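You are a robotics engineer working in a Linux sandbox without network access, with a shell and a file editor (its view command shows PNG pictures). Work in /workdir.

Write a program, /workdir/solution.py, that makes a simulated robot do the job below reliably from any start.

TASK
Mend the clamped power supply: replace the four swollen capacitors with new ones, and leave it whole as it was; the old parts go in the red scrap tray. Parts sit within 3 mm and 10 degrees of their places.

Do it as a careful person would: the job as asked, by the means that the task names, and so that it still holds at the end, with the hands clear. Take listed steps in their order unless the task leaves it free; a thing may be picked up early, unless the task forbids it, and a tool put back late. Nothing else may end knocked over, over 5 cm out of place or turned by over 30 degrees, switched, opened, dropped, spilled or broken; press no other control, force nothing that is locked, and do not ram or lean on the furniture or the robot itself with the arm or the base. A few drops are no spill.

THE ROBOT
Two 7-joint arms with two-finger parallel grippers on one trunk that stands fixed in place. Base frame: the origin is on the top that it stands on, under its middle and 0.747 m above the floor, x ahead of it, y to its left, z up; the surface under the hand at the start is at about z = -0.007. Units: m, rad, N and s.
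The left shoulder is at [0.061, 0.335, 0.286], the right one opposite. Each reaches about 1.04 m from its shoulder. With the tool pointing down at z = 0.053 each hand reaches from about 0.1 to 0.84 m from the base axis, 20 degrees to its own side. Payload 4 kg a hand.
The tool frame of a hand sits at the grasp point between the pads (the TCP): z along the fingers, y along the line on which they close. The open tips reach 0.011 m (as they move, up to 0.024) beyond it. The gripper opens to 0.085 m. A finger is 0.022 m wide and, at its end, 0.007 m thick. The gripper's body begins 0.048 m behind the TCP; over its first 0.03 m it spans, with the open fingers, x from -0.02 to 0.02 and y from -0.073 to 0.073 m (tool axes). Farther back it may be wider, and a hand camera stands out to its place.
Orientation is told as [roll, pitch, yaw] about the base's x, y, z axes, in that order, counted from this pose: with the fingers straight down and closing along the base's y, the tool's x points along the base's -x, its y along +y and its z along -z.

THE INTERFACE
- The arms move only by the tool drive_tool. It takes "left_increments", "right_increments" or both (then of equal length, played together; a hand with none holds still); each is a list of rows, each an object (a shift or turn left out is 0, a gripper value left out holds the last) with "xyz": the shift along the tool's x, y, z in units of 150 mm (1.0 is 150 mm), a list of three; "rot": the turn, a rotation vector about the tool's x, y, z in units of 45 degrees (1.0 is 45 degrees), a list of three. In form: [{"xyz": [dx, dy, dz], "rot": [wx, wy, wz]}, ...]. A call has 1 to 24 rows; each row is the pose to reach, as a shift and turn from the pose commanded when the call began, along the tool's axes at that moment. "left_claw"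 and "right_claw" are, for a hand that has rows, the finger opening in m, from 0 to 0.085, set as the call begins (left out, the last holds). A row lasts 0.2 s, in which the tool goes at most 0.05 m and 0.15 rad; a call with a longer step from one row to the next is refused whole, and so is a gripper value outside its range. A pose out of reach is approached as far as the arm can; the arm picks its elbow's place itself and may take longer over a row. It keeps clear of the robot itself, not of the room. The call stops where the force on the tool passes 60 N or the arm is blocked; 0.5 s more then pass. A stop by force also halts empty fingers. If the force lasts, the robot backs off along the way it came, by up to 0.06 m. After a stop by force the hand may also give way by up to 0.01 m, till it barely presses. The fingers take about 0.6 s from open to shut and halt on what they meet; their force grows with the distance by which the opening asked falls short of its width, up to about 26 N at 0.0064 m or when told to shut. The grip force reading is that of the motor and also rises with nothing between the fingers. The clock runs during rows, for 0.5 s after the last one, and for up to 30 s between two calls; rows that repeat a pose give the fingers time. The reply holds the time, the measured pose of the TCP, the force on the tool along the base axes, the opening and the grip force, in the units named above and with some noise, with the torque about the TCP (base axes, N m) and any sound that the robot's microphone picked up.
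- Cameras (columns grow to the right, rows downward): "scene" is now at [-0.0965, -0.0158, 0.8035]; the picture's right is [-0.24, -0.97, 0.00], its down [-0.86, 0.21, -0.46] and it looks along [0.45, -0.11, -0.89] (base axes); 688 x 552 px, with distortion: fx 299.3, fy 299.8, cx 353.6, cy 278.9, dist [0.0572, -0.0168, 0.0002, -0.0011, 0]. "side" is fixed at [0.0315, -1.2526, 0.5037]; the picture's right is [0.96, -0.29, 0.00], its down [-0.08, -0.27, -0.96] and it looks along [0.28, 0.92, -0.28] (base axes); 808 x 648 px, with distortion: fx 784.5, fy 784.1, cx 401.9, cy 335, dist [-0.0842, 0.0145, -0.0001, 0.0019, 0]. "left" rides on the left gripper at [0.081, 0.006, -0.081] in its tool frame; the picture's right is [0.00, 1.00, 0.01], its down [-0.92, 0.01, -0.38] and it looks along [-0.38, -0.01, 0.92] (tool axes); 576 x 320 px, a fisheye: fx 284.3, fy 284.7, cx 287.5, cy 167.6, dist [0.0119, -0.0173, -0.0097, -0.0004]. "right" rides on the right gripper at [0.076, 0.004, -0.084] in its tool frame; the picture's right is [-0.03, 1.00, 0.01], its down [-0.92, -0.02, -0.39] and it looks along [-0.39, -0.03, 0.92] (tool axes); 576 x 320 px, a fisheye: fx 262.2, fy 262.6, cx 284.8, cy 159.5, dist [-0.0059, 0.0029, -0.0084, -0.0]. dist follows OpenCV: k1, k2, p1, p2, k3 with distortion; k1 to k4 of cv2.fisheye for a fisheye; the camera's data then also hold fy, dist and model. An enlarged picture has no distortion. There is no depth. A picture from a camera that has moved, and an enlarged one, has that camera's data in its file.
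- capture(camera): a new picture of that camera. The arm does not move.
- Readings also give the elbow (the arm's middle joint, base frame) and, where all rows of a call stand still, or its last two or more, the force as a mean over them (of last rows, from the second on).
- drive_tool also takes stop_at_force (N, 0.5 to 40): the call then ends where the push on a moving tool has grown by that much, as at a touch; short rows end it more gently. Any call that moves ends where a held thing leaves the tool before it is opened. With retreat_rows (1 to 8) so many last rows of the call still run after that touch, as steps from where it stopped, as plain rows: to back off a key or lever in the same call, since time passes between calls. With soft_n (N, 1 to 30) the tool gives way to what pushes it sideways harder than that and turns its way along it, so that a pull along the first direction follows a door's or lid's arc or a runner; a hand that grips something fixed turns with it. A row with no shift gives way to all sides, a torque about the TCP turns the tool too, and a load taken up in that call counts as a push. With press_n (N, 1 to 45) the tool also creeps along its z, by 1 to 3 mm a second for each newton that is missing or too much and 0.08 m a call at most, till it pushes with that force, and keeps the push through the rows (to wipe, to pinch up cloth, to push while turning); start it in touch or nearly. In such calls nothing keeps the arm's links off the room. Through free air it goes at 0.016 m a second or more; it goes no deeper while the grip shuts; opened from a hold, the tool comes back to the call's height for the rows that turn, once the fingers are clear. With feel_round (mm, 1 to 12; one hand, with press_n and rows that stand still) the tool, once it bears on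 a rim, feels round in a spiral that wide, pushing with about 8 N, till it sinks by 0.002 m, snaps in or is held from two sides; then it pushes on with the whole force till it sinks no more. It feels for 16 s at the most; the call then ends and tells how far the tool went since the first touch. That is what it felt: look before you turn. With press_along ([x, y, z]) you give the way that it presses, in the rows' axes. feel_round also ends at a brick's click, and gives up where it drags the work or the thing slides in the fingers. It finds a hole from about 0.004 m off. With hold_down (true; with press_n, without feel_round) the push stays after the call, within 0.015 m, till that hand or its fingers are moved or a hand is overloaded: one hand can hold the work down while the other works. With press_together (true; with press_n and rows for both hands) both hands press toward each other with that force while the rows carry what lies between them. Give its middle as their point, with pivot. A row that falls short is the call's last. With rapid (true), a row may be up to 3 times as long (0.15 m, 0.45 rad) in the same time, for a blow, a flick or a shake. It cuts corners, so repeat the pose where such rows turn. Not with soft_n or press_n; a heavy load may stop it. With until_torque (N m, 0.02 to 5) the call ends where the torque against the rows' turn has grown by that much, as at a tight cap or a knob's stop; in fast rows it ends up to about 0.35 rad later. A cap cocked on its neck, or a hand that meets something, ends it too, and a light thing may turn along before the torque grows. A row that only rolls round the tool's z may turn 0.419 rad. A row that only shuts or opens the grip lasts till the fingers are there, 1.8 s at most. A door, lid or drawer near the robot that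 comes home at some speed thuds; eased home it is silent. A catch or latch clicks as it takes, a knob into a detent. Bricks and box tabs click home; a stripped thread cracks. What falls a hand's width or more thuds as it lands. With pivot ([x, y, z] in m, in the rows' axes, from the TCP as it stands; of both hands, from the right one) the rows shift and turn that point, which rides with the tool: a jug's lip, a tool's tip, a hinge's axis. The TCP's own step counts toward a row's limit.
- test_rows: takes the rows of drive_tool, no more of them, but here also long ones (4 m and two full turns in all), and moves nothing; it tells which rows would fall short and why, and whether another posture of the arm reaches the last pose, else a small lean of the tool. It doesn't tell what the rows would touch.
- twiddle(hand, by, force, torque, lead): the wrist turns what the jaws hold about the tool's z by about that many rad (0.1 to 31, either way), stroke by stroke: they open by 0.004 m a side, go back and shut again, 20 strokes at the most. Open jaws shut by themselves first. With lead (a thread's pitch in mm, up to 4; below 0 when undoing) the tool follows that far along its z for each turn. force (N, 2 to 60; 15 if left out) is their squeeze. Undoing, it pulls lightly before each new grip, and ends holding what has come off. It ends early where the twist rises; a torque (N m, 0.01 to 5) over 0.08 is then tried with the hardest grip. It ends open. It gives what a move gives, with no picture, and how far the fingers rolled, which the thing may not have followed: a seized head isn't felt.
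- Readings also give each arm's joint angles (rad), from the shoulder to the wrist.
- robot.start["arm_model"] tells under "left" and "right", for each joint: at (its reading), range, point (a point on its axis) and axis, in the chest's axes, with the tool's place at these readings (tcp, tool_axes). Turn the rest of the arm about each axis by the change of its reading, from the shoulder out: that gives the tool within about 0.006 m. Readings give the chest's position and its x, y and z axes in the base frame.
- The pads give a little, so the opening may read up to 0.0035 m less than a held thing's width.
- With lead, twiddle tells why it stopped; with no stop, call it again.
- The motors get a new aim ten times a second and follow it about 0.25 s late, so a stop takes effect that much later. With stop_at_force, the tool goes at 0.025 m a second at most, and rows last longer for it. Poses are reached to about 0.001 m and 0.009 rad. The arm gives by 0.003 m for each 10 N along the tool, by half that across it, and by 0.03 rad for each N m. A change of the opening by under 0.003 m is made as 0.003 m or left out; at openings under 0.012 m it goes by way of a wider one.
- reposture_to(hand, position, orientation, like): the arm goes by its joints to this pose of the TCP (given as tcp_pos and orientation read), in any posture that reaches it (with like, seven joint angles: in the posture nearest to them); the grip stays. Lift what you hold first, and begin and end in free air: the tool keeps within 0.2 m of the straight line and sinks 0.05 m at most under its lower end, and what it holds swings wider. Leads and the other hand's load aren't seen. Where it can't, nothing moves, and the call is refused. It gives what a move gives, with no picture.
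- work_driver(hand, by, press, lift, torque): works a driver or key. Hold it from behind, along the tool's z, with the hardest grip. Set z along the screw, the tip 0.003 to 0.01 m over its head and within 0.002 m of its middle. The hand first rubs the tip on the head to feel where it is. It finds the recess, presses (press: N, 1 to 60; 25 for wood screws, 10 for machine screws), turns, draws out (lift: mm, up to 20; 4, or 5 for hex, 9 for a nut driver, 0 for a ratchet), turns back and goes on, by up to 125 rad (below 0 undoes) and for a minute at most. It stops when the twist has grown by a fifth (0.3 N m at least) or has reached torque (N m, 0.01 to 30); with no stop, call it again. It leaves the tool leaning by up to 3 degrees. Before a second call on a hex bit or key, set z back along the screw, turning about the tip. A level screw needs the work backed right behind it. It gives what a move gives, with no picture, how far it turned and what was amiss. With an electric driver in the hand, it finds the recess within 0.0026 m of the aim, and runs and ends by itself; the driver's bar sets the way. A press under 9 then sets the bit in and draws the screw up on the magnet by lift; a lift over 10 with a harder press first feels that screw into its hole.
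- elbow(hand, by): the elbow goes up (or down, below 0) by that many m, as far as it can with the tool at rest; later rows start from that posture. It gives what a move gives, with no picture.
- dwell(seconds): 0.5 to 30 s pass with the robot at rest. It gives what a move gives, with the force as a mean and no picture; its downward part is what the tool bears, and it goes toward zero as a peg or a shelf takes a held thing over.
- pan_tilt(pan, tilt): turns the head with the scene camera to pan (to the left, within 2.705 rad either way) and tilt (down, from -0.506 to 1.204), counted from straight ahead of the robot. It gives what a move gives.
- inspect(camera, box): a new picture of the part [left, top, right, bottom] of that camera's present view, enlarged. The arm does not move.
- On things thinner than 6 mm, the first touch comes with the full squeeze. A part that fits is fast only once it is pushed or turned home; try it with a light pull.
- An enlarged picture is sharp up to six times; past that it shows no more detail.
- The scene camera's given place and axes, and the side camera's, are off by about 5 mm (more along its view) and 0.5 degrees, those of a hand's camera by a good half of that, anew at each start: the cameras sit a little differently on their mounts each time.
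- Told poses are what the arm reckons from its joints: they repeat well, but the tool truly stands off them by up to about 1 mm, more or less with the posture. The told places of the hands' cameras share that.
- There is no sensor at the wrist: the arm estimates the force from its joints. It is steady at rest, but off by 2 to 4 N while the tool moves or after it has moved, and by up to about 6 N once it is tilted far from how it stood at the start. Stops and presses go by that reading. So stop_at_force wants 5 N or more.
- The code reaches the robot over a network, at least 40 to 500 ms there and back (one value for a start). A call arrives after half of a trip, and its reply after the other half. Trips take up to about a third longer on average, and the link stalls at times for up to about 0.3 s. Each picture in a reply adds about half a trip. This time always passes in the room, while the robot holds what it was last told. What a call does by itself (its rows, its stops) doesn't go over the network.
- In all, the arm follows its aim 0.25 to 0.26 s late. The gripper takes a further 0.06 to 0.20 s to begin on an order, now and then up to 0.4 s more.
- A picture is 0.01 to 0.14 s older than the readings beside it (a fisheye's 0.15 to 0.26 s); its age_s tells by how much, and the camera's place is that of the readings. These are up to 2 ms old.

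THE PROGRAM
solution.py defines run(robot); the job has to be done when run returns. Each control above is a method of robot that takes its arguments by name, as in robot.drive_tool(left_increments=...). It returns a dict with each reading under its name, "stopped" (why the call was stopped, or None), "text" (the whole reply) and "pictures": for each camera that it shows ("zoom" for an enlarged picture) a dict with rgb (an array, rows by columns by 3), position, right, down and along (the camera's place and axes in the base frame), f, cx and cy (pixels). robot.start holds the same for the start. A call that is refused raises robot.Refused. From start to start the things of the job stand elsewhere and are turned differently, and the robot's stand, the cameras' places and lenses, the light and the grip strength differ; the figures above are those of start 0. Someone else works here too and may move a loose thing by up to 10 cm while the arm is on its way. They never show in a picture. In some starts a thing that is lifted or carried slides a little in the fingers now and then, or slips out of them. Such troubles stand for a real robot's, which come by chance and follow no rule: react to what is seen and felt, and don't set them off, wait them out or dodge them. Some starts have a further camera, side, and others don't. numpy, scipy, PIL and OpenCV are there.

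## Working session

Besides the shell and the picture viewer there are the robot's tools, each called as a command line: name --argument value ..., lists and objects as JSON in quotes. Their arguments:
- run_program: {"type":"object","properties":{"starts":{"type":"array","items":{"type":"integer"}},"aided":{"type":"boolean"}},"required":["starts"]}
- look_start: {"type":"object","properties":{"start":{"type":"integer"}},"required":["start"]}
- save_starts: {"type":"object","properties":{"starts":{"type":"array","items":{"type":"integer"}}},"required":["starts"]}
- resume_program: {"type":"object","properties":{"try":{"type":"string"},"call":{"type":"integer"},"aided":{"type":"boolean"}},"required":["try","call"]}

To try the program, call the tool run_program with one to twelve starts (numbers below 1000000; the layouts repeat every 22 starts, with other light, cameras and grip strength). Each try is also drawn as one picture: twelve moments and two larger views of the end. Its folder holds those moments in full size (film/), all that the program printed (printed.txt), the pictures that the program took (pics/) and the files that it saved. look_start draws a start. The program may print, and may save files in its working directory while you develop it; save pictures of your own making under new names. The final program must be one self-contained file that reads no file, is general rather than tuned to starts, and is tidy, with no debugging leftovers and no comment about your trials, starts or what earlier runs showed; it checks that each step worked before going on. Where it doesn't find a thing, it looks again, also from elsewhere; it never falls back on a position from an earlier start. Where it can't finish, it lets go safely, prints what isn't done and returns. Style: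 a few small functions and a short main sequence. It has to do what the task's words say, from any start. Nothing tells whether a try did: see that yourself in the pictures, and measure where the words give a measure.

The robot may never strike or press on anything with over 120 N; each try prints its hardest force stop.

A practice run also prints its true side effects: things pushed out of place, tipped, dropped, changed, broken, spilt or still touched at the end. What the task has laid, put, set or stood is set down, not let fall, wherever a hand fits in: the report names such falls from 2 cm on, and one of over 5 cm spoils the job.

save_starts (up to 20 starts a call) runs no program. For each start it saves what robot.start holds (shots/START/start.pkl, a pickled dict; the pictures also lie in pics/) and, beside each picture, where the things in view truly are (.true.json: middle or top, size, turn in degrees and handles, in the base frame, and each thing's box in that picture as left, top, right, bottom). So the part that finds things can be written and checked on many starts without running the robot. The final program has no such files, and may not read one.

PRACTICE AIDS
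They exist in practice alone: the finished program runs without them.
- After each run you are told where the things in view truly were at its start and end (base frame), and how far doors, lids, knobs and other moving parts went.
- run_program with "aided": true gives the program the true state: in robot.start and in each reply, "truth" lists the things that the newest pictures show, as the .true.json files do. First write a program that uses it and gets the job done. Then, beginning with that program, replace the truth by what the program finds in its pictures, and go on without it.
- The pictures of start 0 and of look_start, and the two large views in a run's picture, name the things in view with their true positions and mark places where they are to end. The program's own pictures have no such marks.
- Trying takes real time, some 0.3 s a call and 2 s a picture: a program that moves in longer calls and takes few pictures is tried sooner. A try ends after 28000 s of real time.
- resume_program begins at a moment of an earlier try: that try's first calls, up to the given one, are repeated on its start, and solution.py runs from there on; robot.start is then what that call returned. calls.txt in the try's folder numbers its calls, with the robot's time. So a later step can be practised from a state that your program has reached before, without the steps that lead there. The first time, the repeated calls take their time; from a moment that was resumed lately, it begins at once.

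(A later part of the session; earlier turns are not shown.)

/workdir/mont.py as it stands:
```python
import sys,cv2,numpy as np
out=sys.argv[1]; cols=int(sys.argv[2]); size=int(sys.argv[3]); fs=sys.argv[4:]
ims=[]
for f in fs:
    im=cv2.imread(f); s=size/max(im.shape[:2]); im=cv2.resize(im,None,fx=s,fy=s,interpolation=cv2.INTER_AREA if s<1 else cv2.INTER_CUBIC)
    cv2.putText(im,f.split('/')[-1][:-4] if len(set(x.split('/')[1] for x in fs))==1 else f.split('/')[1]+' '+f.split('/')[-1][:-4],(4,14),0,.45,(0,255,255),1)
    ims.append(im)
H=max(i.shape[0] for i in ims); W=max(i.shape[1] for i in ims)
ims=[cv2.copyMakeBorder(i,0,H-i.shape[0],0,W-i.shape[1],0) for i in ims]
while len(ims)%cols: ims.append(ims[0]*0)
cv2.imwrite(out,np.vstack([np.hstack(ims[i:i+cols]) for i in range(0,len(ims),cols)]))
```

run_program --starts '[100,101,102,103,104,105,106,107]' --aided true

```text
start 100: the program ran to its end; ended at 184 s after 85 calls; force stops 0; side effects: none; picture: runs/009_start100/film.png
truly, at the start (base frame, m): new capacitor middle [0.164, -0.271, 0.017], turned -28.0 degrees; new capacitor middle [0.452, -0.181, 0.017], turned -22.0 degrees; new capacitor middle [0.171, -0.355, 0.013], turned 112.0 degrees; new capacitor middle [0.23, -0.387, 0.002], turned -138.0 degrees; swollen capacitor middle [0.294, -0.087, 0.044], turned -92.0 degrees; swollen capacitor middle [0.35, -0.089, 0.044], turned -92.0 degrees; swollen capacitor middle [0.252, -0.189, 0.041], turned -92.0 degrees; swollen capacitor middle [0.302, -0.19, 0.041], turned -92.0 degrees; red scrap tray top [0.339, 0.209, 0.009], turned 84.0 degrees; capacitor leaflet middle [0.588, -0.064, 0.129], turned -92.0 degrees; blue job board middle [0.432, -0.01, 0.005],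 turned -92.0 degrees; clamped power supply middle [0.304, -0.131, 0.028], turned -92.0 degrees
truly, at the end (base frame, m): new capacitor middle [0.165, -0.271, 0.017], turned -9.0 degrees; new capacitor middle [0.453, -0.182, 0.017], turned -10.0 degrees; new capacitor middle [0.171, -0.354, 0.013], turned 95.0 degrees; new capacitor middle [0.23, -0.387, 0.002], turned -138.0 degrees; swollen capacitor middle [0.316, 0.168, 0.027], turned -103.0 degrees; swollen capacitor middle [0.368, 0.163, 0.021], turned 178.0 degrees; swollen capacitor middle [0.314, 0.211, 0.017], turned 114.0 degrees; swollen capacitor middle [0.363, 0.21, 0.017], turned 37.0 degrees; red scrap tray top [0.339, 0.209, 0.009], turned 84.0 degrees; clamped power supply middle [0.304, -0.131, 0.028], turned -92.0 degrees; blue job board middle [0.432, -0.01, 0.005], turned -92.0 degrees; capacitor leaflet middle [0.588, -0.064, 0.129], turned -92.0 degrees; red scrap tray middle [0.339, 0.209, 0.021], turned 84.0 degrees
opped': None, 'heard': 'pop'}
up 115.5 [0.3493, -0.0883, 0.1268] [0.002, -0.002, 3.107] [-1.1, 1.5, -0.1] 0.024 34.4 {'stopped': None}
tray 118.2 [0.3631, 0.1838, 0.1296] [-0.002, 0.002, 3.115] [-0.8, -0.4, 0.4] 0.024 33.5 {'stopped': None}
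down 122.1 [0.3644, 0.1835, 0.052] [-0.002, 0.002, 3.105] [2.4, 0.0, 0.9] 0.024 34.2 {'stopped': "stopped in row 6 (left hand): the force on the tool changed by as much as was asked; the commanded pose now lies on the row's line, as far along as the tool got"}
open 123.3 [0.3641, 0.184, 0.0518] [0.005, -0.009, 3.105] [2.2, -0.4, -0.3] 0.0385 0.0 {'stopped': None}
left 124.4 [0.3635, 0.1841, 0.1298] [0.0, 0.003, 3.105] [-0.2, 0.4, 1.7] 0.0385 0.1 {'stopped': None}
grip 130.7 [0.2521, -0.1881, 0.0623] [0.005, 0.0, 3.105] [2.6, -0.2, 1.2] 0.0172 34.1 {'stopped': None}
pull 132.6 [0.2515, -0.1898, 0.0743] [-0.004, 0.0, 3.11] [1.8, 1.3, -1.0] 0.0172 33.6 {'stopped': None, 'heard': 'pop'}
up 133.7 [0.252, -0.1888, 0.1219] [-0.003, 0.0, 3.112] [1.5, -0.5, -1.2] 0.0172 33.7 {'stopped': None}
tray 137.0 [0.3147, 0.2346, 0.1276] [0.0, -0.002, 3.101] [1.0, 1.2, 0.7] 0.0172 33.6 {'stopped': None}
down 141.2 [0.314, 0.2344, 0.0473] [-0.002, 0.0, 3.11] [0.1, -0.4, 3.9] 0.0172 33.5 {'stopped': "stopped in row 8 (left hand): the force on the tool changed by as much as was asked; the commanded pose now lies on the row's line, as far along as the tool got"}
open 142.4 [0.3142, 0.2343, 0.0473] [0.007, -0.002, 3.101] [1.0, 0.9, 2.4] 0.0381 0.0 {'stopped': None}
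left 143.7 [0.314, 0.2337, 0.129] [0.0, 0.004, 3.11] [0.0, 0.1, 0.8] 0.0381 0.1 {'stopped': None}
grip 150.3 [0.3024, -0.19, 0.0626] [0.0, -0.003, 3.112] [0.8, 1.7, 3.2] 0.0172 33.6 {'stopped': None}
pull 152.3 [0.302, -0.1897, 0.0733] [-0.002, -0.004, 3.103] [-0.2, 1.6, -0.6] 0.0172 33.7 {'stopped': None, 'heard': 'pop'}
up 153.4 [0.3016, -0.1902, 0.1223] [0.0, 0.005, 3.101] [-0.4, -0.1, -1.1] 0.0172 34.0 {'stopped': None}
tray 157.5 [0.3623, 0.2338, 0.1278] [-0.004, 0.0, 3.108] [0.6, 1.1, 0.3] 0.0172 33.4 {'stopped': None}
down 161.9 [0.3641, 0.2336, 0.0471] [-0.002, 0.0, 3.11] [1.3, 1.9, 2.7] 0.0172 33.5 {'stopped': "stopped in row 8 (left hand): the force on the tool changed by as much as was asked; the commanded pose now lies on the row's line, as far along as the tool got"}
open 163.8 [0.3641, 0.2336, 0.0471] [-0.002, 0.0, 3.11] [1.2, 1.9, 2.0] 0.0381 0.0 {'stopped': None}
left 165.2 [0.3646, 0.2354, 0.1301] [0.0, 0.005, 3.102] [0.8, 0.5, 0.4] 0.0381 0.0 {'stopped': None}

start 101: the program ran to its end; ended at 165 s after 85 calls; force stops 0; side effects: none; picture: runs/009_start101/film.png
truly, at the start (base frame, m): new capacitor middle [0.225, -0.383, 0.009], turned -101.0 degrees; new capacitor middle [0.385, -0.37, 0.009], turned 179.0 degrees; new capacitor middle [0.181, -0.151, 0.017], turned 71.0 degrees; new capacitor middle [0.308, -0.291, 0.033], turned 65.0 degrees; swollen capacitor middle [0.307, -0.091, 0.048], turned -86.0 degrees; swollen capacitor middle [0.362, -0.087, 0.048], turned -86.0 degrees; swollen capacitor middle [0.276, -0.196, 0.045], turned -86.0 degrees; swollen capacitor middle [0.326, -0.192, 0.045], turned -86.0 degrees; red scrap tray top [0.312, 0.229, 0.013], turned 99.0 degrees; capacitor leaflet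 middle [0.592, -0.04, 0.134], turned -90.0 degrees; blue job board middle [0.435, 0.009, 0.009], turned -90.0 degrees; clamped power supply middle [0.321, -0.133, 0.032], turned -86.0 degrees
truly, at the end (base frame, m): new capacitor middle [0.225, -0.383, 0.009], turned -101.0 degrees; new capacitor middle [0.385, -0.37, 0.009], turned 179.0 degrees; new capacitor middle [0.182, -0.15, 0.017], turned 70.0 degrees; new capacitor middle [0.308, -0.291, 0.033], turned 62.0 degrees; swollen capacitor middle [0.281, 0.2, 0.025], turned -1.0 degrees; swollen capacitor middle [0.336, 0.197, 0.03], turned -88.0 degrees; swollen capacitor middle [0.305, 0.242, 0.021], turned -176.0 degrees; swollen capacitor middle [0.336, 0.276, 0.021], turned 4.0 degrees; red scrap tray top [0.311, 0.232, 0.013], turned 97.0 degrees; clamped power supply middle [0.321, -0.133, 0.032], turned -86.0 degrees; blue job board middle [0.435, 0.009, 0.009], turned -90.0 degrees; capacitor leaflet middle [0.592, -0.04, 0.134], turned -90.0 degrees; red scrap tray middle [0.311, 0.232, 0.025], turned 97.0 degrees
.3625, -0.0871, 0.1315] [-0.002, 0.0, -3.074] [0.2, -0.2, -1.4] 0.024 24.8 {'stopped': None}
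tray 107.0 [0.3357, 0.2046, 0.1323] [0.001, 0.0, -3.067] [-0.4, -1.3, 0.2] 0.024 24.7 {'stopped': None}
down 110.5 [0.3366, 0.2038, 0.0564] [0.002, 0.0, -3.076] [-0.7, -0.4, 0.8] 0.024 24.6 {'stopped': "stopped in row 6 (left hand): the force on the tool changed by as much as was asked; the commanded pose now lies on the row's line, as far along as the tool got"}
open 111.5 [0.3379, 0.2041, 0.0564] [0.002, 0.0, -3.076] [-0.4, 0.2, 1.4] 0.0375 0.1 {'stopped': None}
left 112.5 [0.3361, 0.203, 0.1331] [-0.005, 0.004, -3.067] [-0.2, 0.2, -1.0] 0.0375 0.1 {'stopped': None}
grip 118.3 [0.2762, -0.1959, 0.0662] [-0.002, -0.003, -3.065] [-0.4, 0.6, 0.7] 0.0171 24.5 {'stopped': None}
pull 119.8 [0.2753, -0.1968, 0.079] [0.002, 0.005, -3.074] [-0.3, -0.8, -1.6] 0.0171 24.5 {'stopped': None, 'heard': 'pop'}
up 120.8 [0.2774, -0.1954, 0.1262] [0.002, -0.002, -3.074] [-0.2, -0.3, -1.4] 0.0171 24.8 {'stopped': None}
tray 124.1 [0.2847, 0.2547, 0.1312] [-0.002, -0.002, -3.066] [0.5, -0.9, -0.3] 0.0171 24.3 {'stopped': None}
down 127.6 [0.2868, 0.2535, 0.0507] [-0.003, -0.004, -3.074] [-0.4, -0.7, 1.1] 0.0171 24.8 {'stopped': "stopped in row 8 (left hand): the force on the tool changed by as much as was asked; the commanded pose now lies on the row's line, as far along as the tool got"}
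open 128.6 [0.2868, 0.2534, 0.0506] [-0.002, 0.005, -3.074] [-0.5, -1.5, 0.5] 0.0375 0.0 {'stopped': None}
left 129.7 [0.2869, 0.2546, 0.1334] [0.002, 0.0, -3.067] [-0.2, -0.3, -0.3] 0.0381 0.0 {'stopped': None}
grip 136.0 [0.3257, -0.192, 0.0663] [0.005, 0.0, -3.065] [-0.2, -0.1, -0.4] 0.0171 25.1 {'stopped': None}
pull 137.5 [0.3272, -0.1926, 0.0779] [-0.004, -0.002, -3.071] [-0.3, -0.8, 0.2] 0.0171 25.1 {'stopped': None, 'heard': 'pop'}
up 138.5 [0.3252, -0.1914, 0.1257] [0.0, 0.0, -3.072] [-0.6, -1.1, -0.8] 0.0171 24.8 {'stopped': None}
tray 141.7 [0.3377, 0.2547, 0.132] [0.0, 0.0, -3.072] [-0.1, -0.8, -0.1] 0.0171 24.9 {'stopped': None}
down 145.1 [0.338, 0.254, 0.0507] [0.0, 0.0, -3.072] [0.1, 0.2, 1.6] 0.0171 25.1 {'stopped': "stopped in row 8 (left hand): the force on the tool changed by as much as was asked; the commanded pose now lies on the row's line, as far along as the tool got"}
open 146.3 [0.338, 0.254, 0.0507] [0.0, 0.0, -3.072] [0.0, 0.1, 1.0] 0.0381 0.1 {'stopped': None}
left 147.5 [0.3363, 0.2546, 0.1334] [0.002, 0.002, -3.072] [0.4, -0.4, -1.8] 0.0381 0.0 {'stopped': None}

start 102: the program ran to its end; ended at 167 s after 85 calls; force stops 0; side effects: none; picture: runs/009_start102/film.png
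truly, at the start (base frame, m): new capacitor middle [0.477, -0.286, 0.015], turned 96.0 degrees; new capacitor middle [0.501, -0.16, 0.015], turned 136.0 degrees; new capacitor middle [0.518, -0.107, 0.011], turned 38.0 degrees; new capacitor middle [0.56, -0.261, 0.011], turned 51.0 degrees; swollen capacitor middle [0.334, -0.038, 0.043], turned -85.0 degrees; swollen capacitor middle [0.391, -0.033, 0.043], turned -85.0 degrees; swollen capacitor middle [0.304, -0.148, 0.04], turned -85.0 degrees; swollen capacitor middle [0.356, -0.143, 0.04], turned -85.0 degrees; red scrap tray top [0.34, 0.292, 0.006], turned 110.0 degrees; capacitor leaflet middle [0.631, 0.046, 0.134], turned -85.0 degrees; blue job board middle [0.464, 0.08, 0.002], turned -85.0 degrees; clamped power supply middle [0.35, -0.082, 0.026], turned -85.0 degrees; red scrap tray middle [0.34, 0.292, 0.019], turned 110.0 degrees
truly, at the end (base frame, m): new capacitor middle [0.477, -0.285, 0.015], turned 89.0 degrees; new capacitor middle [0.501, -0.159, 0.015], turned 123.0 degrees; new capacitor middle [0.519, -0.106, 0.011], turned 36.0 degrees; new capacitor middle [0.56, -0.26, 0.011], turned 47.0 degrees; swollen capacitor middle [0.305, 0.243, 0.019], turned 3.0 degrees; swollen capacitor middle [0.364, 0.272, 0.018], turned 12.0 degrees; swollen capacitor middle [0.317, 0.299, 0.015], turned 8.0 degrees; swollen capacitor middle [0.383, 0.3, 0.015], turned -148.0 degrees; red scrap tray top [0.339, 0.295, 0.006], turned 109.0 degrees; clamped power supply middle [0.35, -0.082, 0.026], turned -85.0 degrees; blue job board middle [0.464, 0.08, 0.002], turned -85.0 degrees; capacitor leaflet middle [0.631, 0.045, 0.134], turned -85.0 degrees; red scrap tray middle [0.339, 0.295,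 0.019], turned 109.0 degrees
0.1264] [0.002, 0.0, -3.06] [-0.3, -0.5, -0.5] 0.0248 28.5 {'stopped': None}
tray 107.6 [0.3643, 0.2673, 0.1264] [-0.005, -0.005, -3.051] [-0.4, -1.2, 0.2] 0.0248 28.8 {'stopped': None}
down 110.5 [0.3649, 0.2664, 0.0498] [0.005, 0.0, -3.061] [-1.0, -1.8, 0.8] 0.0248 29.0 {'stopped': "stopped in row 6 (left hand): the force on the tool changed by as much as was asked; the commanded pose now lies on the row's line, as far along as the tool got"}
open 111.5 [0.3648, 0.2665, 0.05] [-0.002, 0.002, -3.051] [-0.8, -0.8, 0.3] 0.0384 0.0 {'stopped': None}
left 112.7 [0.3657, 0.2668, 0.1261] [-0.002, 0.003, -3.053] [-1.2, -0.7, 0.3] 0.0384 0.1 {'stopped': None}
grip 118.5 [0.3044, -0.1476, 0.0615] [-0.003, 0.0, -3.058] [-0.8, 1.2, 0.6] 0.018 28.6 {'stopped': None}
pull 120.0 [0.3041, -0.1488, 0.0731] [0.005, 0.002, -3.051] [-2.1, -1.8, -1.0] 0.018 28.9 {'stopped': None, 'heard': 'pop'}
up 121.0 [0.3037, -0.1473, 0.121] [-0.004, -0.005, -3.06] [-1.9, -0.9, 0.5] 0.018 28.8 {'stopped': None}
tray 124.8 [0.3144, 0.3155, 0.1248] [-0.002, 0.005, -3.053] [-1.5, -1.4, -1.2] 0.018 28.7 {'stopped': None}
down 128.2 [0.3157, 0.3167, 0.0455] [-0.002, 0.002, -3.051] [-0.1, -0.7, 0.3] 0.018 28.9 {'stopped': "stopped in row 7 (left hand): the force on the tool changed by as much as was asked; the commanded pose now lies on the row's line, as far along as the tool got"}
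open 129.9 [0.3147, 0.3178, 0.0458] [-0.002, 0.002, -3.051] [0.2, -1.7, -0.3] 0.0384 0.0 {'stopped': None}
left 131.1 [0.3146, 0.3172, 0.126] [-0.002, 0.0, -3.061] [-0.9, -1.2, 0.9] 0.0384 0.1 {'stopped': None}
grip 137.3 [0.3556, -0.1426, 0.0615] [0.0, -0.003, -3.053] [-3.0, -1.2, -0.6] 0.018 28.9 {'stopped': None}
pull 138.8 [0.3569, -0.1431, 0.0732] [0.002, -0.001, -3.051] [-0.4, -2.1, -0.2] 0.018 28.9 {'stopped': None, 'heard': 'pop'}
up 139.7 [0.3554, -0.1433, 0.1212] [0.0, 0.004, -3.06] [0.0, -2.5, -0.9] 0.018 29.0 {'stopped': None}
tray 143.6 [0.3637, 0.3162, 0.1256] [-0.004, -0.003, -3.053] [-0.7, -0.6, -0.1] 0.018 28.8 {'stopped': None}
down 146.9 [0.3656, 0.3173, 0.0483] [-0.002, 0.0, -3.053] [-1.5, -1.8, 2.1] 0.018 28.8 {'stopped': "stopped in row 7 (left hand): the force on the tool changed by as much as was asked; the commanded pose now lies on the row's line, as far along as the tool got"}
open 147.9 [0.3655, 0.3173, 0.0482] [-0.002, 0.0, -3.053] [-1.5, -1.4, 0.6] 0.0384 0.0 {'stopped': None}
left 148.9 [0.364, 0.317, 0.1262] [-0.002, 0.004, -3.053] [-0.7, -1.5, -0.8] 0.0384 0.0 {'stopped': None}

start 103: the program ran to its end; ended at 194 s after 85 calls; force stops 0; side effects: none; picture: runs/009_start103/film.png
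truly, at the start (base frame, m): new capacitor middle [0.201, -0.244, 0.018], turned 106.0 degrees; new capacitor middle [0.213, -0.315, 0.018], turned -117.0 degrees; new capacitor middle [0.312, -0.332, 0.021], turned -96.0 degrees; new capacitor middle [0.487, -0.137, 0.014], turned -23.0 degrees; swollen capacitor middle [0.336, -0.082, 0.045], turned -90.0 degrees; swollen capacitor middle [0.392, -0.082, 0.045], turned -90.0 degrees; swollen capacitor middle [0.298, -0.186, 0.042], turned -90.0 degrees; swollen capacitor middle [0.348, -0.185, 0.042], turned -90.0 degrees; red scrap tray top [0.356, 0.238, 0.01], turned 89.0 degrees; capacitor leaflet middle [0.62, -0.029, 0.13], turned -90.0 degrees; blue job board middle [0.462, 0.018, 0.006], turned -90.0 degrees; clamped power supply middle [0.348, -0.125, 0.029], turned -90.0 degrees; red scrap tray middle [0.356, 0.238, 0.024], turned 89.0 degrees
truly, at the end (base frame, m): new capacitor middle [0.201, -0.244, 0.018], turned 106.0 degrees; new capacitor middle [0.213, -0.315, 0.018], turned -117.0 degrees; new capacitor middle [0.314, -0.332, 0.021], turned -76.0 degrees; new capacitor middle [0.487, -0.137, 0.014], turned -23.0 degrees; swollen capacitor middle [0.328, 0.22, 0.022], turned -180.0 degrees; swollen capacitor middle [0.383, 0.239, 0.022], turned 0.0 degrees; swollen capacitor middle [0.341, 0.267, 0.018], turned -13.0 degrees; swollen capacitor middle [0.402, 0.277, 0.018], turned -57.0 degrees; red scrap tray top [0.356, 0.238, 0.01], turned 89.0 degrees; clamped power supply middle [0.348, -0.125, 0.029], turned -90.0 degrees; blue job board middle [0.462, 0.018, 0.006], turned -90.0 degrees; capacitor leaflet middle [0.62, -0.029, 0.13], turned -90.0 degrees; red scrap tray middle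 [0.356, 0.238, 0.024], turned 89.0 degrees
p 117.8 [0.3914, -0.0813, 0.1293] [-0.003, 0.0, 3.136] [-0.8, 1.6, -0.9] 0.0239 34.1 {'stopped': None}
tray 120.8 [0.3806, 0.2124, 0.1281] [0.0, 0.002, -3.138] [-0.4, 1.3, 1.0] 0.0239 34.6 {'stopped': None}
down 125.5 [0.3804, 0.2132, 0.0535] [0.0, 0.0, 3.137] [-0.1, 1.0, 0.5] 0.0239 34.1 {'stopped': "stopped in row 6 (left hand): the force on the tool changed by as much as was asked; the commanded pose now lies on the row's line, as far along as the tool got"}
open 126.8 [0.3806, 0.2131, 0.0535] [0.0, 0.0, -3.138] [0.5, 0.9, 0.1] 0.0377 0.0 {'stopped': None}
left 128.1 [0.3818, 0.2125, 0.1304] [0.002, 0.003, -3.136] [0.2, 1.2, -0.9] 0.0377 0.0 {'stopped': None}
grip 134.8 [0.2981, -0.186, 0.0639] [0.001, 0.0, -3.138] [0.4, 0.2, -1.9] 0.0172 34.9 {'stopped': None}
pull 137.1 [0.2982, -0.1852, 0.075] [0.002, 0.0, 3.136] [0.4, 0.4, -1.6] 0.0172 34.8 {'stopped': None, 'heard': 'pop'}
up 138.5 [0.2973, -0.1864, 0.1225] [0.0, -0.002, -3.138] [-0.1, -0.5, -1.0] 0.0172 35.2 {'stopped': None}
tray 143.0 [0.3323, 0.2615, 0.131] [-0.002, 0.0, -3.138] [0.3, 0.2, 0.1] 0.0172 34.3 {'stopped': None}
down 147.8 [0.3322, 0.2631, 0.052] [0.001, 0.005, 3.136] [0.0, 1.2, 0.2] 0.0172 34.9 {'stopped': "stopped in row 7 (left hand): the force on the tool changed by as much as was asked; the commanded pose now lies on the row's line, as far along as the tool got"}
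open 149.2 [0.3311, 0.2636, 0.0519] [0.002, -0.005, -3.138] [-0.5, 1.9, -0.8] 0.0379 0.1 {'stopped': None}
left 150.4 [0.3304, 0.2626, 0.1301] [0.002, -0.001, -3.138] [-0.9, 1.1, -0.8] 0.0379 0.1 {'stopped': None}
grip 158.4 [0.3479, -0.1856, 0.0635] [0.005, 0.002, 3.138] [0.4, -1.0, -1.1] 0.0172 34.3 {'stopped': None}
pull 160.5 [0.348, -0.1831, 0.0747] [-0.004, -0.005, -3.136] [-0.3, 2.0, -1.2] 0.0172 34.9 {'stopped': None, 'heard': 'pop'}
up 161.7 [0.3481, -0.1858, 0.1228] [-0.001, 0.003, 3.136] [0.3, 0.5, -0.9] 0.0172 34.7 {'stopped': None}
tray 166.3 [0.3807, 0.2626, 0.1295] [0.002, -0.002, -3.138] [-0.3, 0.6, -0.7] 0.0172 35.1 {'stopped': None}
down 170.2 [0.3813, 0.2629, 0.0666] [0.002, 0.002, 3.137] [-0.9, 1.9, 0.6] 0.0172 34.6 {'stopped': "stopped in row 3 (left hand): the force on the tool changed by as much as was asked; the commanded pose now lies on the row's line, as far along as the tool got"}
open 172.2 [0.3807, 0.2629, 0.0664] [0.0, 0.002, -3.138] [-0.3, 1.9, 0.0] 0.0379 0.0 {'stopped': None}
left 173.7 [0.3807, 0.2634, 0.1301] [0.001, -0.005, -3.138] [-0.3, 1.1, -0.1] 0.0379 0.0 {'stopped': None}

start 104: the program ran to its end; ended at 164 s after 85 calls; force stops 0; side effects: none; picture: runs/009_start104/film.png
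truly, at the start (base frame, m): new capacitor middle [0.502, -0.089, 0.016], turned -68.0 degrees; new capacitor middle [0.307, -0.379, 0.011], turned -71.0 degrees; new capacitor middle [0.149, -0.226, 0.009], turned 27.0 degrees; new capacitor middle [0.205, -0.164, 0.013], turned -177.0 degrees; swollen capacitor middle [0.34, -0.076, 0.044], turned -90.0 degrees; swollen capacitor middle [0.398, -0.076, 0.044], turned -90.0 degrees; swollen capacitor middle [0.301, -0.183, 0.042], turned -90.0 degrees; swollen capacitor middle [0.352, -0.183, 0.042], turned -90.0 degrees; red scrap tray top [0.359, 0.242, 0.007], turned 94.0 degrees; capacitor leaflet middle [0.64, -0.029, 0.134], turned -90.0 degrees; blue job board middle [0.476, 0.02, 0.004], turned -90.0 degrees; clamped power supply middle [0.352, -0.121, 0.027], turned -90.0 degrees; red scrap tray middle [0.359, 0.242, 0.02], turned 94.0 degrees
truly, at the end (base frame, m): new capacitor middle [0.502, -0.09, 0.016], turned -57.0 degrees; new capacitor middle [0.307, -0.379, 0.011], turned -71.0 degrees; new capacitor middle [0.149, -0.226, 0.009], turned 27.0 degrees; new capacitor middle [0.204, -0.164, 0.013], turned -178.0 degrees; swollen capacitor middle [0.333, 0.202, 0.026], turned -81.0 degrees; swollen capacitor middle [0.386, 0.246, 0.02], turned 0.0 degrees; swollen capacitor middle [0.334, 0.242, 0.016], turned 1.0 degrees; swollen capacitor middle [0.384, 0.285, 0.016], turned 5.0 degrees; red scrap tray top [0.359, 0.243, 0.007], turned 94.0 degrees; clamped power supply middle [0.352, -0.121, 0.027], turned -90.0 degrees; blue job board middle [0.476, 0.02, 0.004], turned -90.0 degrees; capacitor leaflet middle [0.64, -0.029, 0.134], turned -90.0 degrees; red scrap tray middle [0.359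, 0.243, 0.02], turned 94.0 degrees
.9] 0.0248 27.6 {'stopped': None, 'heard': 'pop'}
up 104.6 [0.3976, -0.076, 0.1284] [-0.004, 0.0, 3.141] [0.3, -1.9, -0.8] 0.0248 27.9 {'stopped': None}
tray 107.0 [0.3839, 0.2176, 0.1256] [0.0, 0.002, 3.142] [0.0, -2.0, -2.1] 0.0248 28.2 {'stopped': None}
down 110.0 [0.384, 0.2167, 0.052] [0.0, 0.0, 3.14] [0.2, -0.9, 2.2] 0.0248 27.9 {'stopped': "stopped in row 6 (left hand): the force on the tool changed by as much as was asked; the commanded pose now lies on the row's line, as far along as the tool got"}
open 110.9 [0.384, 0.2167, 0.0519] [0.0, 0.0, 3.14] [0.4, -1.0, 1.7] 0.0383 0.0 {'stopped': None}
left 112.0 [0.3842, 0.2172, 0.1273] [0.0, 0.002, 3.14] [1.7, 0.4, -1.8] 0.0383 0.1 {'stopped': None}
grip 117.8 [0.3011, -0.1829, 0.0627] [0.0, 0.002, 3.14] [0.7, -0.9, 0.5] 0.018 28.0 {'stopped': None}
pull 119.5 [0.3004, -0.1831, 0.0753] [0.002, 0.0, -3.134] [0.9, -1.1, -0.8] 0.018 27.9 {'stopped': None, 'heard': 'pop'}
up 120.6 [0.3013, -0.1835, 0.1233] [0.0, 0.0, 3.14] [0.7, 0.7, -0.3] 0.018 28.1 {'stopped': None}
tray 123.7 [0.3339, 0.2676, 0.1262] [0.002, 0.0, 3.14] [2.0, 0.1, -0.7] 0.018 28.3 {'stopped': None}
down 127.0 [0.3346, 0.2674, 0.0466] [0.0, 0.0, 3.14] [1.7, 0.0, -0.3] 0.018 27.5 {'stopped': "stopped in row 7 (left hand): the force on the tool changed by as much as was asked; the commanded pose now lies on the row's line, as far along as the tool got"}
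open 128.0 [0.3345, 0.2674, 0.0466] [0.0, 0.0, 3.14] [1.6, -0.5, -0.8] 0.0383 0.2 {'stopped': None}
left 129.2 [0.3347, 0.2662, 0.1277] [0.0, -0.002, -3.135] [0.8, -0.1, -0.3] 0.0383 0.1 {'stopped': None}
grip 135.1 [0.3527, -0.1827, 0.0641] [-0.002, 0.002, -3.141] [2.8, -0.1, 2.6] 0.018 27.9 {'stopped': None}
pull 137.3 [0.3508, -0.1834, 0.0738] [-0.004, 0.0, 3.141] [0.3, -0.8, 0.4] 0.018 27.9 {'stopped': None, 'heard': 'pop'}
up 138.4 [0.3528, -0.1819, 0.1235] [0.003, -0.002, 3.142] [2.4, -0.3, -0.2] 0.018 27.7 {'stopped': None}
tray 141.6 [0.3843, 0.2663, 0.1262] [-0.002, 0.0, 3.14] [1.3, 0.8, -1.3] 0.018 28.3 {'stopped': None}
down 143.8 [0.385, 0.2666, 0.0663] [-0.002, 0.0, 3.14] [-0.1, 1.1, -0.3] 0.018 27.4 {'stopped': "stopped in row 2 (left hand): the force on the tool changed by as much as was asked; the commanded pose now lies on the row's line, as far along as the tool got"}
open 144.7 [0.385, 0.2667, 0.0662] [0.007, -0.002, 3.14] [0.0, 0.5, -0.8] 0.0383 0.0 {'stopped': None}
left 145.7 [0.3829, 0.2669, 0.1271] [0.0, 0.009, -3.135] [0.8, 0.1, -1.1] 0.0383 0.1 {'stopped': None}

start 105: the program ran to its end; ended at 158 s after 85 calls; force stops 0; side effects: none; picture: runs/009_start105/film.png
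truly, at the start (base frame, m): new capacitor middle [0.464, -0.211, 0.014], turned 151.0 degrees; new capacitor middle [0.432, -0.395, 0.002], turned -93.0 degrees; new capacitor middle [0.509, -0.411, -0.001], turned -146.0 degrees; new capacitor middle [0.34, -0.396, -0.001], turned 179.0 degrees; swollen capacitor middle [0.32, -0.105, 0.041], turned -93.0 degrees; swollen capacitor middle [0.376, -0.108, 0.041], turned -93.0 degrees; swollen capacitor middle [0.276, -0.207, 0.039], turned -93.0 degrees; swollen capacitor middle [0.326, -0.209, 0.039], turned -93.0 degrees; red scrap tray top [0.368, 0.184, 0.005], turned 80.0 degrees; capacitor leaflet middle [0.613, -0.076, 0.127], turned -93.0 degrees; blue job board middle [0.457, -0.02, 0.002], turned -93.0 degrees; clamped power supply middle [0.329, -0.149, 0.025], turned -93.0 degrees; red scrap tray middle [0.368, 0.184, 0.018], turned 80.0 degrees
truly, at the end (base frame, m): new capacitor middle [0.463, -0.21, 0.014], turned 147.0 degrees; new capacitor middle [0.432, -0.395, 0.002], turned -93.0 degrees; new capacitor middle [0.509, -0.411, -0.001], turned -146.0 degrees; new capacitor middle [0.34, -0.396, -0.001], turned 179.0 degrees; swollen capacitor middle [0.34, 0.166, 0.017], turned 177.0 degrees; swollen capacitor middle [0.392, 0.189, 0.017], turned 177.0 degrees; swollen capacitor middle [0.343, 0.233, 0.014], turned 175.0 degrees; swollen capacitor middle [0.384, 0.231, 0.014], turned -157.0 degrees; red scrap tray top [0.368, 0.184, 0.005], turned 80.0 degrees; clamped power supply middle [0.329, -0.149, 0.025], turned -93.0 degrees; blue job board middle [0.457, -0.02, 0.002], turned -93.0 degrees; capacitor leaflet middle [0.613, -0.076, 0.127], turned -93.0 degrees; red scrap tray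 middle [0.368, 0.184, 0.018], turned 80.0 degrees
'stopped': None, 'heard': 'pop'}
up 103.2 [0.376, -0.1075, 0.1234] [0.002, -0.004, 3.093] [-0.7, 0.8, -1.8] 0.0244 32.9 {'stopped': None}
tray 105.2 [0.3938, 0.1591, 0.1254] [0.002, 0.0, 3.088] [1.8, 0.0, 0.9] 0.0244 32.6 {'stopped': None}
down 108.1 [0.3934, 0.1587, 0.049] [0.0, -0.001, 3.086] [1.2, -0.9, 3.7] 0.024 33.3 {'stopped': "stopped in row 6 (left hand): the force on the tool changed by as much as was asked; the commanded pose now lies on the row's line, as far along as the tool got"}
open 109.1 [0.3932, 0.1587, 0.049] [0.0, 0.007, 3.095] [1.3, -0.1, 3.0] 0.0376 0.1 {'stopped': None}
left 110.0 [0.3934, 0.1592, 0.1253] [0.001, 0.003, 3.086] [1.1, 1.1, -0.2] 0.0376 0.1 {'stopped': None}
grip 115.2 [0.2761, -0.2072, 0.0595] [0.0, 0.007, 3.086] [1.5, 2.8, 1.0] 0.0172 32.8 {'stopped': None}
pull 116.8 [0.2759, -0.2074, 0.0711] [0.0, -0.002, 3.085] [0.2, 1.5, -0.6] 0.0172 33.0 {'stopped': None, 'heard': 'pop'}
up 117.8 [0.276, -0.2062, 0.1181] [-0.002, -0.003, 3.095] [0.2, 0.7, 0.1] 0.0172 33.0 {'stopped': None}
tray 120.6 [0.3427, 0.2088, 0.1244] [0.003, 0.0, 3.091] [-0.2, -1.0, 0.3] 0.0172 32.6 {'stopped': None}
down 123.6 [0.3436, 0.2087, 0.048] [0.0, 0.004, 3.093] [0.3, 1.1, 1.4] 0.0172 32.7 {'stopped': "stopped in row 7 (left hand): the force on the tool changed by as much as was asked; the commanded pose now lies on the row's line, as far along as the tool got"}
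open 124.5 [0.3437, 0.2088, 0.048] [0.0, -0.005, 3.092] [-0.5, 0.8, 1.4] 0.0381 0.1 {'stopped': None}
left 125.5 [0.3422, 0.2093, 0.126] [0.0, 0.005, 3.082] [0.3, 0.7, -0.8] 0.0381 0.0 {'stopped': None}
grip 131.5 [0.326, -0.2096, 0.0595] [0.003, 0.0, 3.093] [0.1, -0.9, 2.0] 0.0176 33.0 {'stopped': None}
pull 132.9 [0.3259, -0.2079, 0.07] [-0.005, 0.0, 3.084] [0.7, -0.6, 0.0] 0.0176 32.2 {'stopped': None, 'heard': 'pop'}
up 134.1 [0.3266, -0.2085, 0.1198] [0.003, -0.002, 3.093] [0.4, 1.5, -0.9] 0.0176 32.8 {'stopped': None}
tray 136.9 [0.393, 0.2093, 0.1261] [-0.002, 0.002, 3.091] [0.1, 0.4, 0.2] 0.0176 32.5 {'stopped': None}
down 139.2 [0.3927, 0.2083, 0.062] [-0.004, 0.002, 3.091] [0.4, 1.1, 1.9] 0.0176 33.0 {'stopped': "stopped in row 3 (left hand): the force on the tool changed by as much as was asked; the commanded pose now lies on the row's line, as far along as the tool got"}
open 140.1 [0.3927, 0.2084, 0.0619] [0.005, 0.002, 3.082] [0.2, 0.7, 1.2] 0.0381 0.1 {'stopped': None}
left 141.1 [0.393, 0.209, 0.1257] [0.005, 0.002, 3.09] [-0.5, 0.1, 0.2] 0.0381 0.1 {'stopped': None}

start 106: the program ran to its end; ended at 188 s after 90 calls; force stops 0; side effects: none; picture: runs/009_start106/film.png
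truly, at the start (base frame, m): new capacitor middle [0.205, -0.186, 0.022], turned -106.0 degrees; new capacitor middle [0.125, 0.005, 0.011], turned 57.0 degrees; new capacitor middle [0.183, 0.134, 0.007], turned -46.0 degrees; new capacitor middle [0.245, -0.081, 0.019], turned -6.0 degrees; swollen capacitor middle [0.409, -0.02, 0.049], turned -170.0 degrees; swollen capacitor middle [0.419, -0.074, 0.049], turned -170.0 degrees; swollen capacitor middle [0.302, -0.001, 0.046], turned -170.0 degrees; swollen capacitor middle [0.311, -0.05, 0.046], turned -170.0 degrees; red scrap tray top [0.729, -0.033, 0.014], turned -130.0 degrees; capacitor leaflet middle [0.46, -0.302, 0.138], turned 180.0 degrees; clamped power supply middle [0.369, -0.039, 0.033], turned -170.0 degrees; blue job board middle [0.508, -0.146, 0.01], turned 180.0 degrees; red scrap tray middle [0.729, -0.033, 0.029], turned -130.0 degrees
truly, at the end (base frame, m): new capacitor middle [0.205, -0.186, 0.022], turned -106.0 degrees; new capacitor middle [0.125, 0.005, 0.011], turned 57.0 degrees; new capacitor middle [0.183, 0.134, 0.007], turned -46.0 degrees; new capacitor middle [0.245, -0.081, 0.019], turned -6.0 degrees; swollen capacitor middle [0.666, -0.027, 0.026], turned -159.0 degrees; swollen capacitor middle [0.725, -0.049, 0.026], turned 42.0 degrees; swollen capacitor middle [0.739, -0.002, 0.023], turned -81.0 degrees; swollen capacitor middle [0.69, -0.006, 0.031], turned 19.0 degrees; red scrap tray top [0.729, -0.033, 0.014], turned -130.0 degrees; clamped power supply middle [0.369, -0.039, 0.033], turned -170.0 degrees; blue job board middle [0.508, -0.146, 0.01], turned 180.0 degrees; capacitor leaflet middle [0.46, -0.302, 0.138], turned 180.0 degrees; red scrap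 tray middle [0.729, -0.033, 0.029], turned -130.0 degrees
[-0.011, 0.003, 1.743] [-2.1, 2.5, 2.0] 0.0384 0.1 {'stopped': None}
grip 102.8 [0.4191, -0.0738, 0.0717] [0.002, -0.002, 1.745] [-1.2, 1.0, 1.7] 0.0237 22.8 {'stopped': None}
pull 104.5 [0.4189, -0.075, 0.0835] [0.002, 0.0, 1.743] [-1.1, 1.3, -1.2] 0.0237 23.1 {'stopped': None, 'heard': 'pop'}
up 105.6 [0.4188, -0.0729, 0.1311] [0.002, -0.002, 1.754] [-1.2, 1.7, -0.9] 0.0237 22.6 {'stopped': None}
tray 108.9 [0.6658, -0.0622, 0.1343] [-0.012, 0.003, 1.744] [-0.9, 0.0, 0.3] 0.0237 23.0 {'stopped': None}
down 118.5 [0.6877, -0.0558, 0.1016] [-0.033, 0.023, 1.744] [-0.3, 1.1, -0.8] 0.0237 22.7 {'stopped': None}
open 120.0 [0.6857, -0.0548, 0.1007] [-0.024, 0.021, 1.744] [-1.2, 0.8, -1.5] 0.0384 0.1 {'stopped': None}
left 121.5 [0.6867, -0.0535, 0.1019] [-0.026, 0.023, 1.744] [-1.9, 1.5, -1.8] 0.0384 0.0 {'stopped': None}
grip 129.9 [0.302, -0.0009, 0.0678] [0.0, -0.002, 1.742] [-0.6, 0.2, 0.8] 0.0172 22.5 {'stopped': None}
pull 131.7 [0.302, -0.0015, 0.0796] [0.0, 0.009, 1.751] [-1.8, 0.0, -0.9] 0.0172 22.7 {'stopped': None, 'heard': 'pop'}
up 132.8 [0.3024, -0.0005, 0.1269] [0.0, -0.004, 1.74] [-2.9, 0.8, -0.2] 0.0172 22.9 {'stopped': None}
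tray 136.5 [0.6954, -0.0064, 0.1337] [-0.004, 0.004, 1.749] [-0.3, -0.1, -1.2] 0.0172 22.5 {'stopped': None}
down 140.3 [0.7043, -0.0082, 0.053] [0.003, -0.002, 1.742] [-1.3, 2.2, 3.2] 0.0172 22.7 {'stopped': "stopped in row 7 (left hand): the force on the tool changed by as much as was asked; the commanded pose now lies on the row's line, as far along as the tool got"}
open 141.4 [0.7043, -0.0082, 0.0531] [-0.007, -0.002, 1.751] [-2.3, 1.2, 2.9] 0.038 0.0 {'stopped': None}
left 143.6 [0.7025, -0.0074, 0.1068] [-0.007, 0.005, 1.751] [-1.9, 0.5, -0.6] 0.038 0.1 {'stopped': None}
grip 152.6 [0.311, -0.0499, 0.0667] [0.004, 0.0, 1.745] [-0.2, -0.1, 1.2] 0.0172 23.4 {'stopped': None}
pull 155.3 [0.3112, -0.0501, 0.0794] [0.004, 0.0, 1.745] [-1.0, 1.1, -0.6] 0.0172 22.7 {'stopped': None, 'heard': 'pop'}
up 156.4 [0.3107, -0.0502, 0.1278] [-0.005, 0.0, 1.745] [-1.6, 0.3, 0.4] 0.0172 22.9 {'stopped': None}
tray 160.3 [0.6928, -0.0116, 0.1308] [-0.002, 0.0, 1.747] [-0.9, 0.7, -0.6] 0.0168 22.7 {'stopped': None}
down 166.3 [0.7076, -0.0084, 0.1044] [-0.019, 0.011, 1.745] [-2.3, 1.3, -0.7] 0.0168 22.6 {'stopped': None}
open 167.7 [0.7059, -0.0073, 0.1041] [-0.01, 0.011, 1.746] [-1.0, 0.3, -0.2] 0.038 0.1 {'stopped': None}
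left 169.0 [0.7065, -0.0069, 0.1052] [-0.012, 0.012, 1.746] [-1.5, 0.8, -0.4] 0.038 0.0 {'stopped': None}

start 107: the program ran to its end; ended at 161 s after 85 calls; force stops 0; side effects: none; picture: runs/009_start107/film.png
truly, at the start (base frame, m): new capacitor middle [0.299, -0.402, 0.011], turned -88.0 degrees; new capacitor middle [0.475, -0.205, 0.017], turned 94.0 degrees; new capacitor middle [0.503, -0.302, 0.013], turned -176.0 degrees; new capacitor middle [0.356, -0.51, 0.002], turned -78.0 degrees; swollen capacitor middle [0.342, -0.111, 0.044], turned -101.0 degrees; swollen capacitor middle [0.397, -0.121, 0.044], turned -101.0 degrees; swollen capacitor middle [0.286, -0.205, 0.041], turned -101.0 degrees; swollen capacitor middle [0.335, -0.214, 0.041], turned -101.0 degrees; red scrap tray top [0.373, 0.178, 0.009], turned 85.0 degrees; clamped power supply middle [0.346, -0.156, 0.028], turned -101.0 degrees; blue job board middle [0.46, -0.028, 0.005], turned -93.0 degrees; capacitor leaflet middle [0.614, -0.083, 0.129], turned -93.0 degrees; red scrap tray middle [0.373, 0.178, 0.022], turned 85.0 degrees
truly, at the end (base frame, m): new capacitor middle [0.299, -0.402, 0.011], turned -88.0 degrees; new capacitor middle [0.475, -0.205, 0.017], turned 94.0 degrees; new capacitor middle [0.503, -0.302, 0.013], turned -176.0 degrees; new capacitor middle [0.356, -0.51, 0.002], turned -78.0 degrees; swollen capacitor middle [0.342, 0.139, 0.027], turned -89.0 degrees; swollen capacitor middle [0.429, 0.176, 0.02], turned -11.0 degrees; swollen capacitor middle [0.344, 0.179, 0.017], turned 10.0 degrees; swollen capacitor middle [0.387, 0.209, 0.017], turned -120.0 degrees; red scrap tray top [0.373, 0.178, 0.009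], turned 85.0 degrees; clamped power supply middle [0.346, -0.156, 0.028], turned -101.0 degrees; blue job board middle [0.46, -0.028, 0.005], turned -93.0 degrees; capacitor leaflet middle [0.614, -0.083, 0.129], turned -93.0 degrees; red scrap tray middle [0.373, 0.178, 0.022], turned 85.0 degrees
heard': 'pop'}
up 104.7 [0.3972, -0.1202, 0.1256] [0.003, 0.0, 2.946] [0.3, 1.3, -0.4] 0.0241 28.9 {'stopped': None}
tray 106.9 [0.3975, 0.1531, 0.1283] [-0.002, 0.0, 2.953] [0.5, 1.5, -0.5] 0.0241 28.8 {'stopped': None}
down 110.1 [0.3985, 0.1526, 0.0521] [0.003, 0.0, 2.948] [-1.1, 1.2, 1.2] 0.0241 29.1 {'stopped': "stopped in row 7 (left hand): the force on the tool changed by as much as was asked; the commanded pose now lies on the row's line, as far along as the tool got"}
open 111.1 [0.3985, 0.1527, 0.052] [0.003, 0.0, 2.948] [-1.0, 1.0, 0.5] 0.0384 0.0 {'stopped': None}
left 112.1 [0.3975, 0.1534, 0.1293] [0.003, 0.002, 2.948] [-0.3, 0.9, 0.3] 0.0384 0.1 {'stopped': None}
grip 117.4 [0.2861, -0.2049, 0.063] [-0.006, -0.005, 2.953] [0.4, 2.3, -0.7] 0.0173 29.3 {'stopped': None}
pull 119.1 [0.2861, -0.2057, 0.0741] [0.002, 0.004, 2.955] [1.2, 0.8, -0.6] 0.0173 28.6 {'stopped': None, 'heard': 'pop'}
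up 120.0 [0.2857, -0.2044, 0.1216] [-0.002, -0.002, 2.947] [0.1, 0.0, -1.7] 0.0173 28.3 {'stopped': None}
tray 123.1 [0.349, 0.2029, 0.1281] [0.002, -0.002, 2.946] [-1.8, 0.9, 1.1] 0.0173 28.5 {'stopped': None}
down 126.5 [0.3483, 0.203, 0.0481] [0.0, 0.002, 2.946] [0.4, 1.3, 0.4] 0.0173 29.0 {'stopped': "stopped in row 8 (left hand): the force on the tool changed by as much as was asked; the commanded pose now lies on the row's line, as far along as the tool got"}
open 127.5 [0.3483, 0.203, 0.048] [0.0, 0.002, 2.946] [0.5, 1.3, -0.2] 0.0381 0.1 {'stopped': None}
left 128.7 [0.3485, 0.2028, 0.1299] [0.002, -0.004, 2.955] [0.3, -0.6, 0.2] 0.0381 0.0 {'stopped': None}
grip 134.6 [0.3348, -0.2137, 0.062] [-0.002, 0.003, 2.946] [0.7, 1.9, 1.1] 0.0173 28.9 {'stopped': None}
pull 136.3 [0.3355, -0.2143, 0.0744] [0.007, 0.002, 2.955] [0.5, 1.4, 0.4] 0.0173 29.3 {'stopped': None, 'heard': 'pop'}
up 137.2 [0.3353, -0.2142, 0.1221] [0.0, -0.005, 2.948] [1.1, 1.3, -1.5] 0.0173 28.3 {'stopped': None}
tray 140.1 [0.3982, 0.2035, 0.129] [-0.003, 0.003, 2.948] [-1.0, 1.5, -0.2] 0.0173 28.9 {'stopped': None}
down 142.6 [0.399, 0.2028, 0.065] [0.003, 0.002, 2.948] [0.0, 1.1, 1.8] 0.0173 28.7 {'stopped': "stopped in row 4 (left hand): the force on the tool changed by as much as was asked; the commanded pose now lies on the row's line, as far along as the tool got"}
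open 143.6 [0.3989, 0.2028, 0.0649] [0.003, 0.002, 2.948] [0.2, 0.4, -0.2] 0.0377 0.0 {'stopped': None}
left 144.6 [0.3977, 0.2021, 0.1291] [-0.003, -0.003, 2.953] [0.5, 0.8, -0.6] 0.0381 0.1 {'stopped': None}
```

```bash
cd /workdir; for i in $(seq 100 107); do cp runs/009_start$i/d.pkl data/cal$i.pkl; done
python3 mont.py v/a.png 5 384 $(ls runs/009_start103/pics/*zoom.png | sed -n '1,3p;9,13p;29,30p')
```

```text
(no output)
```

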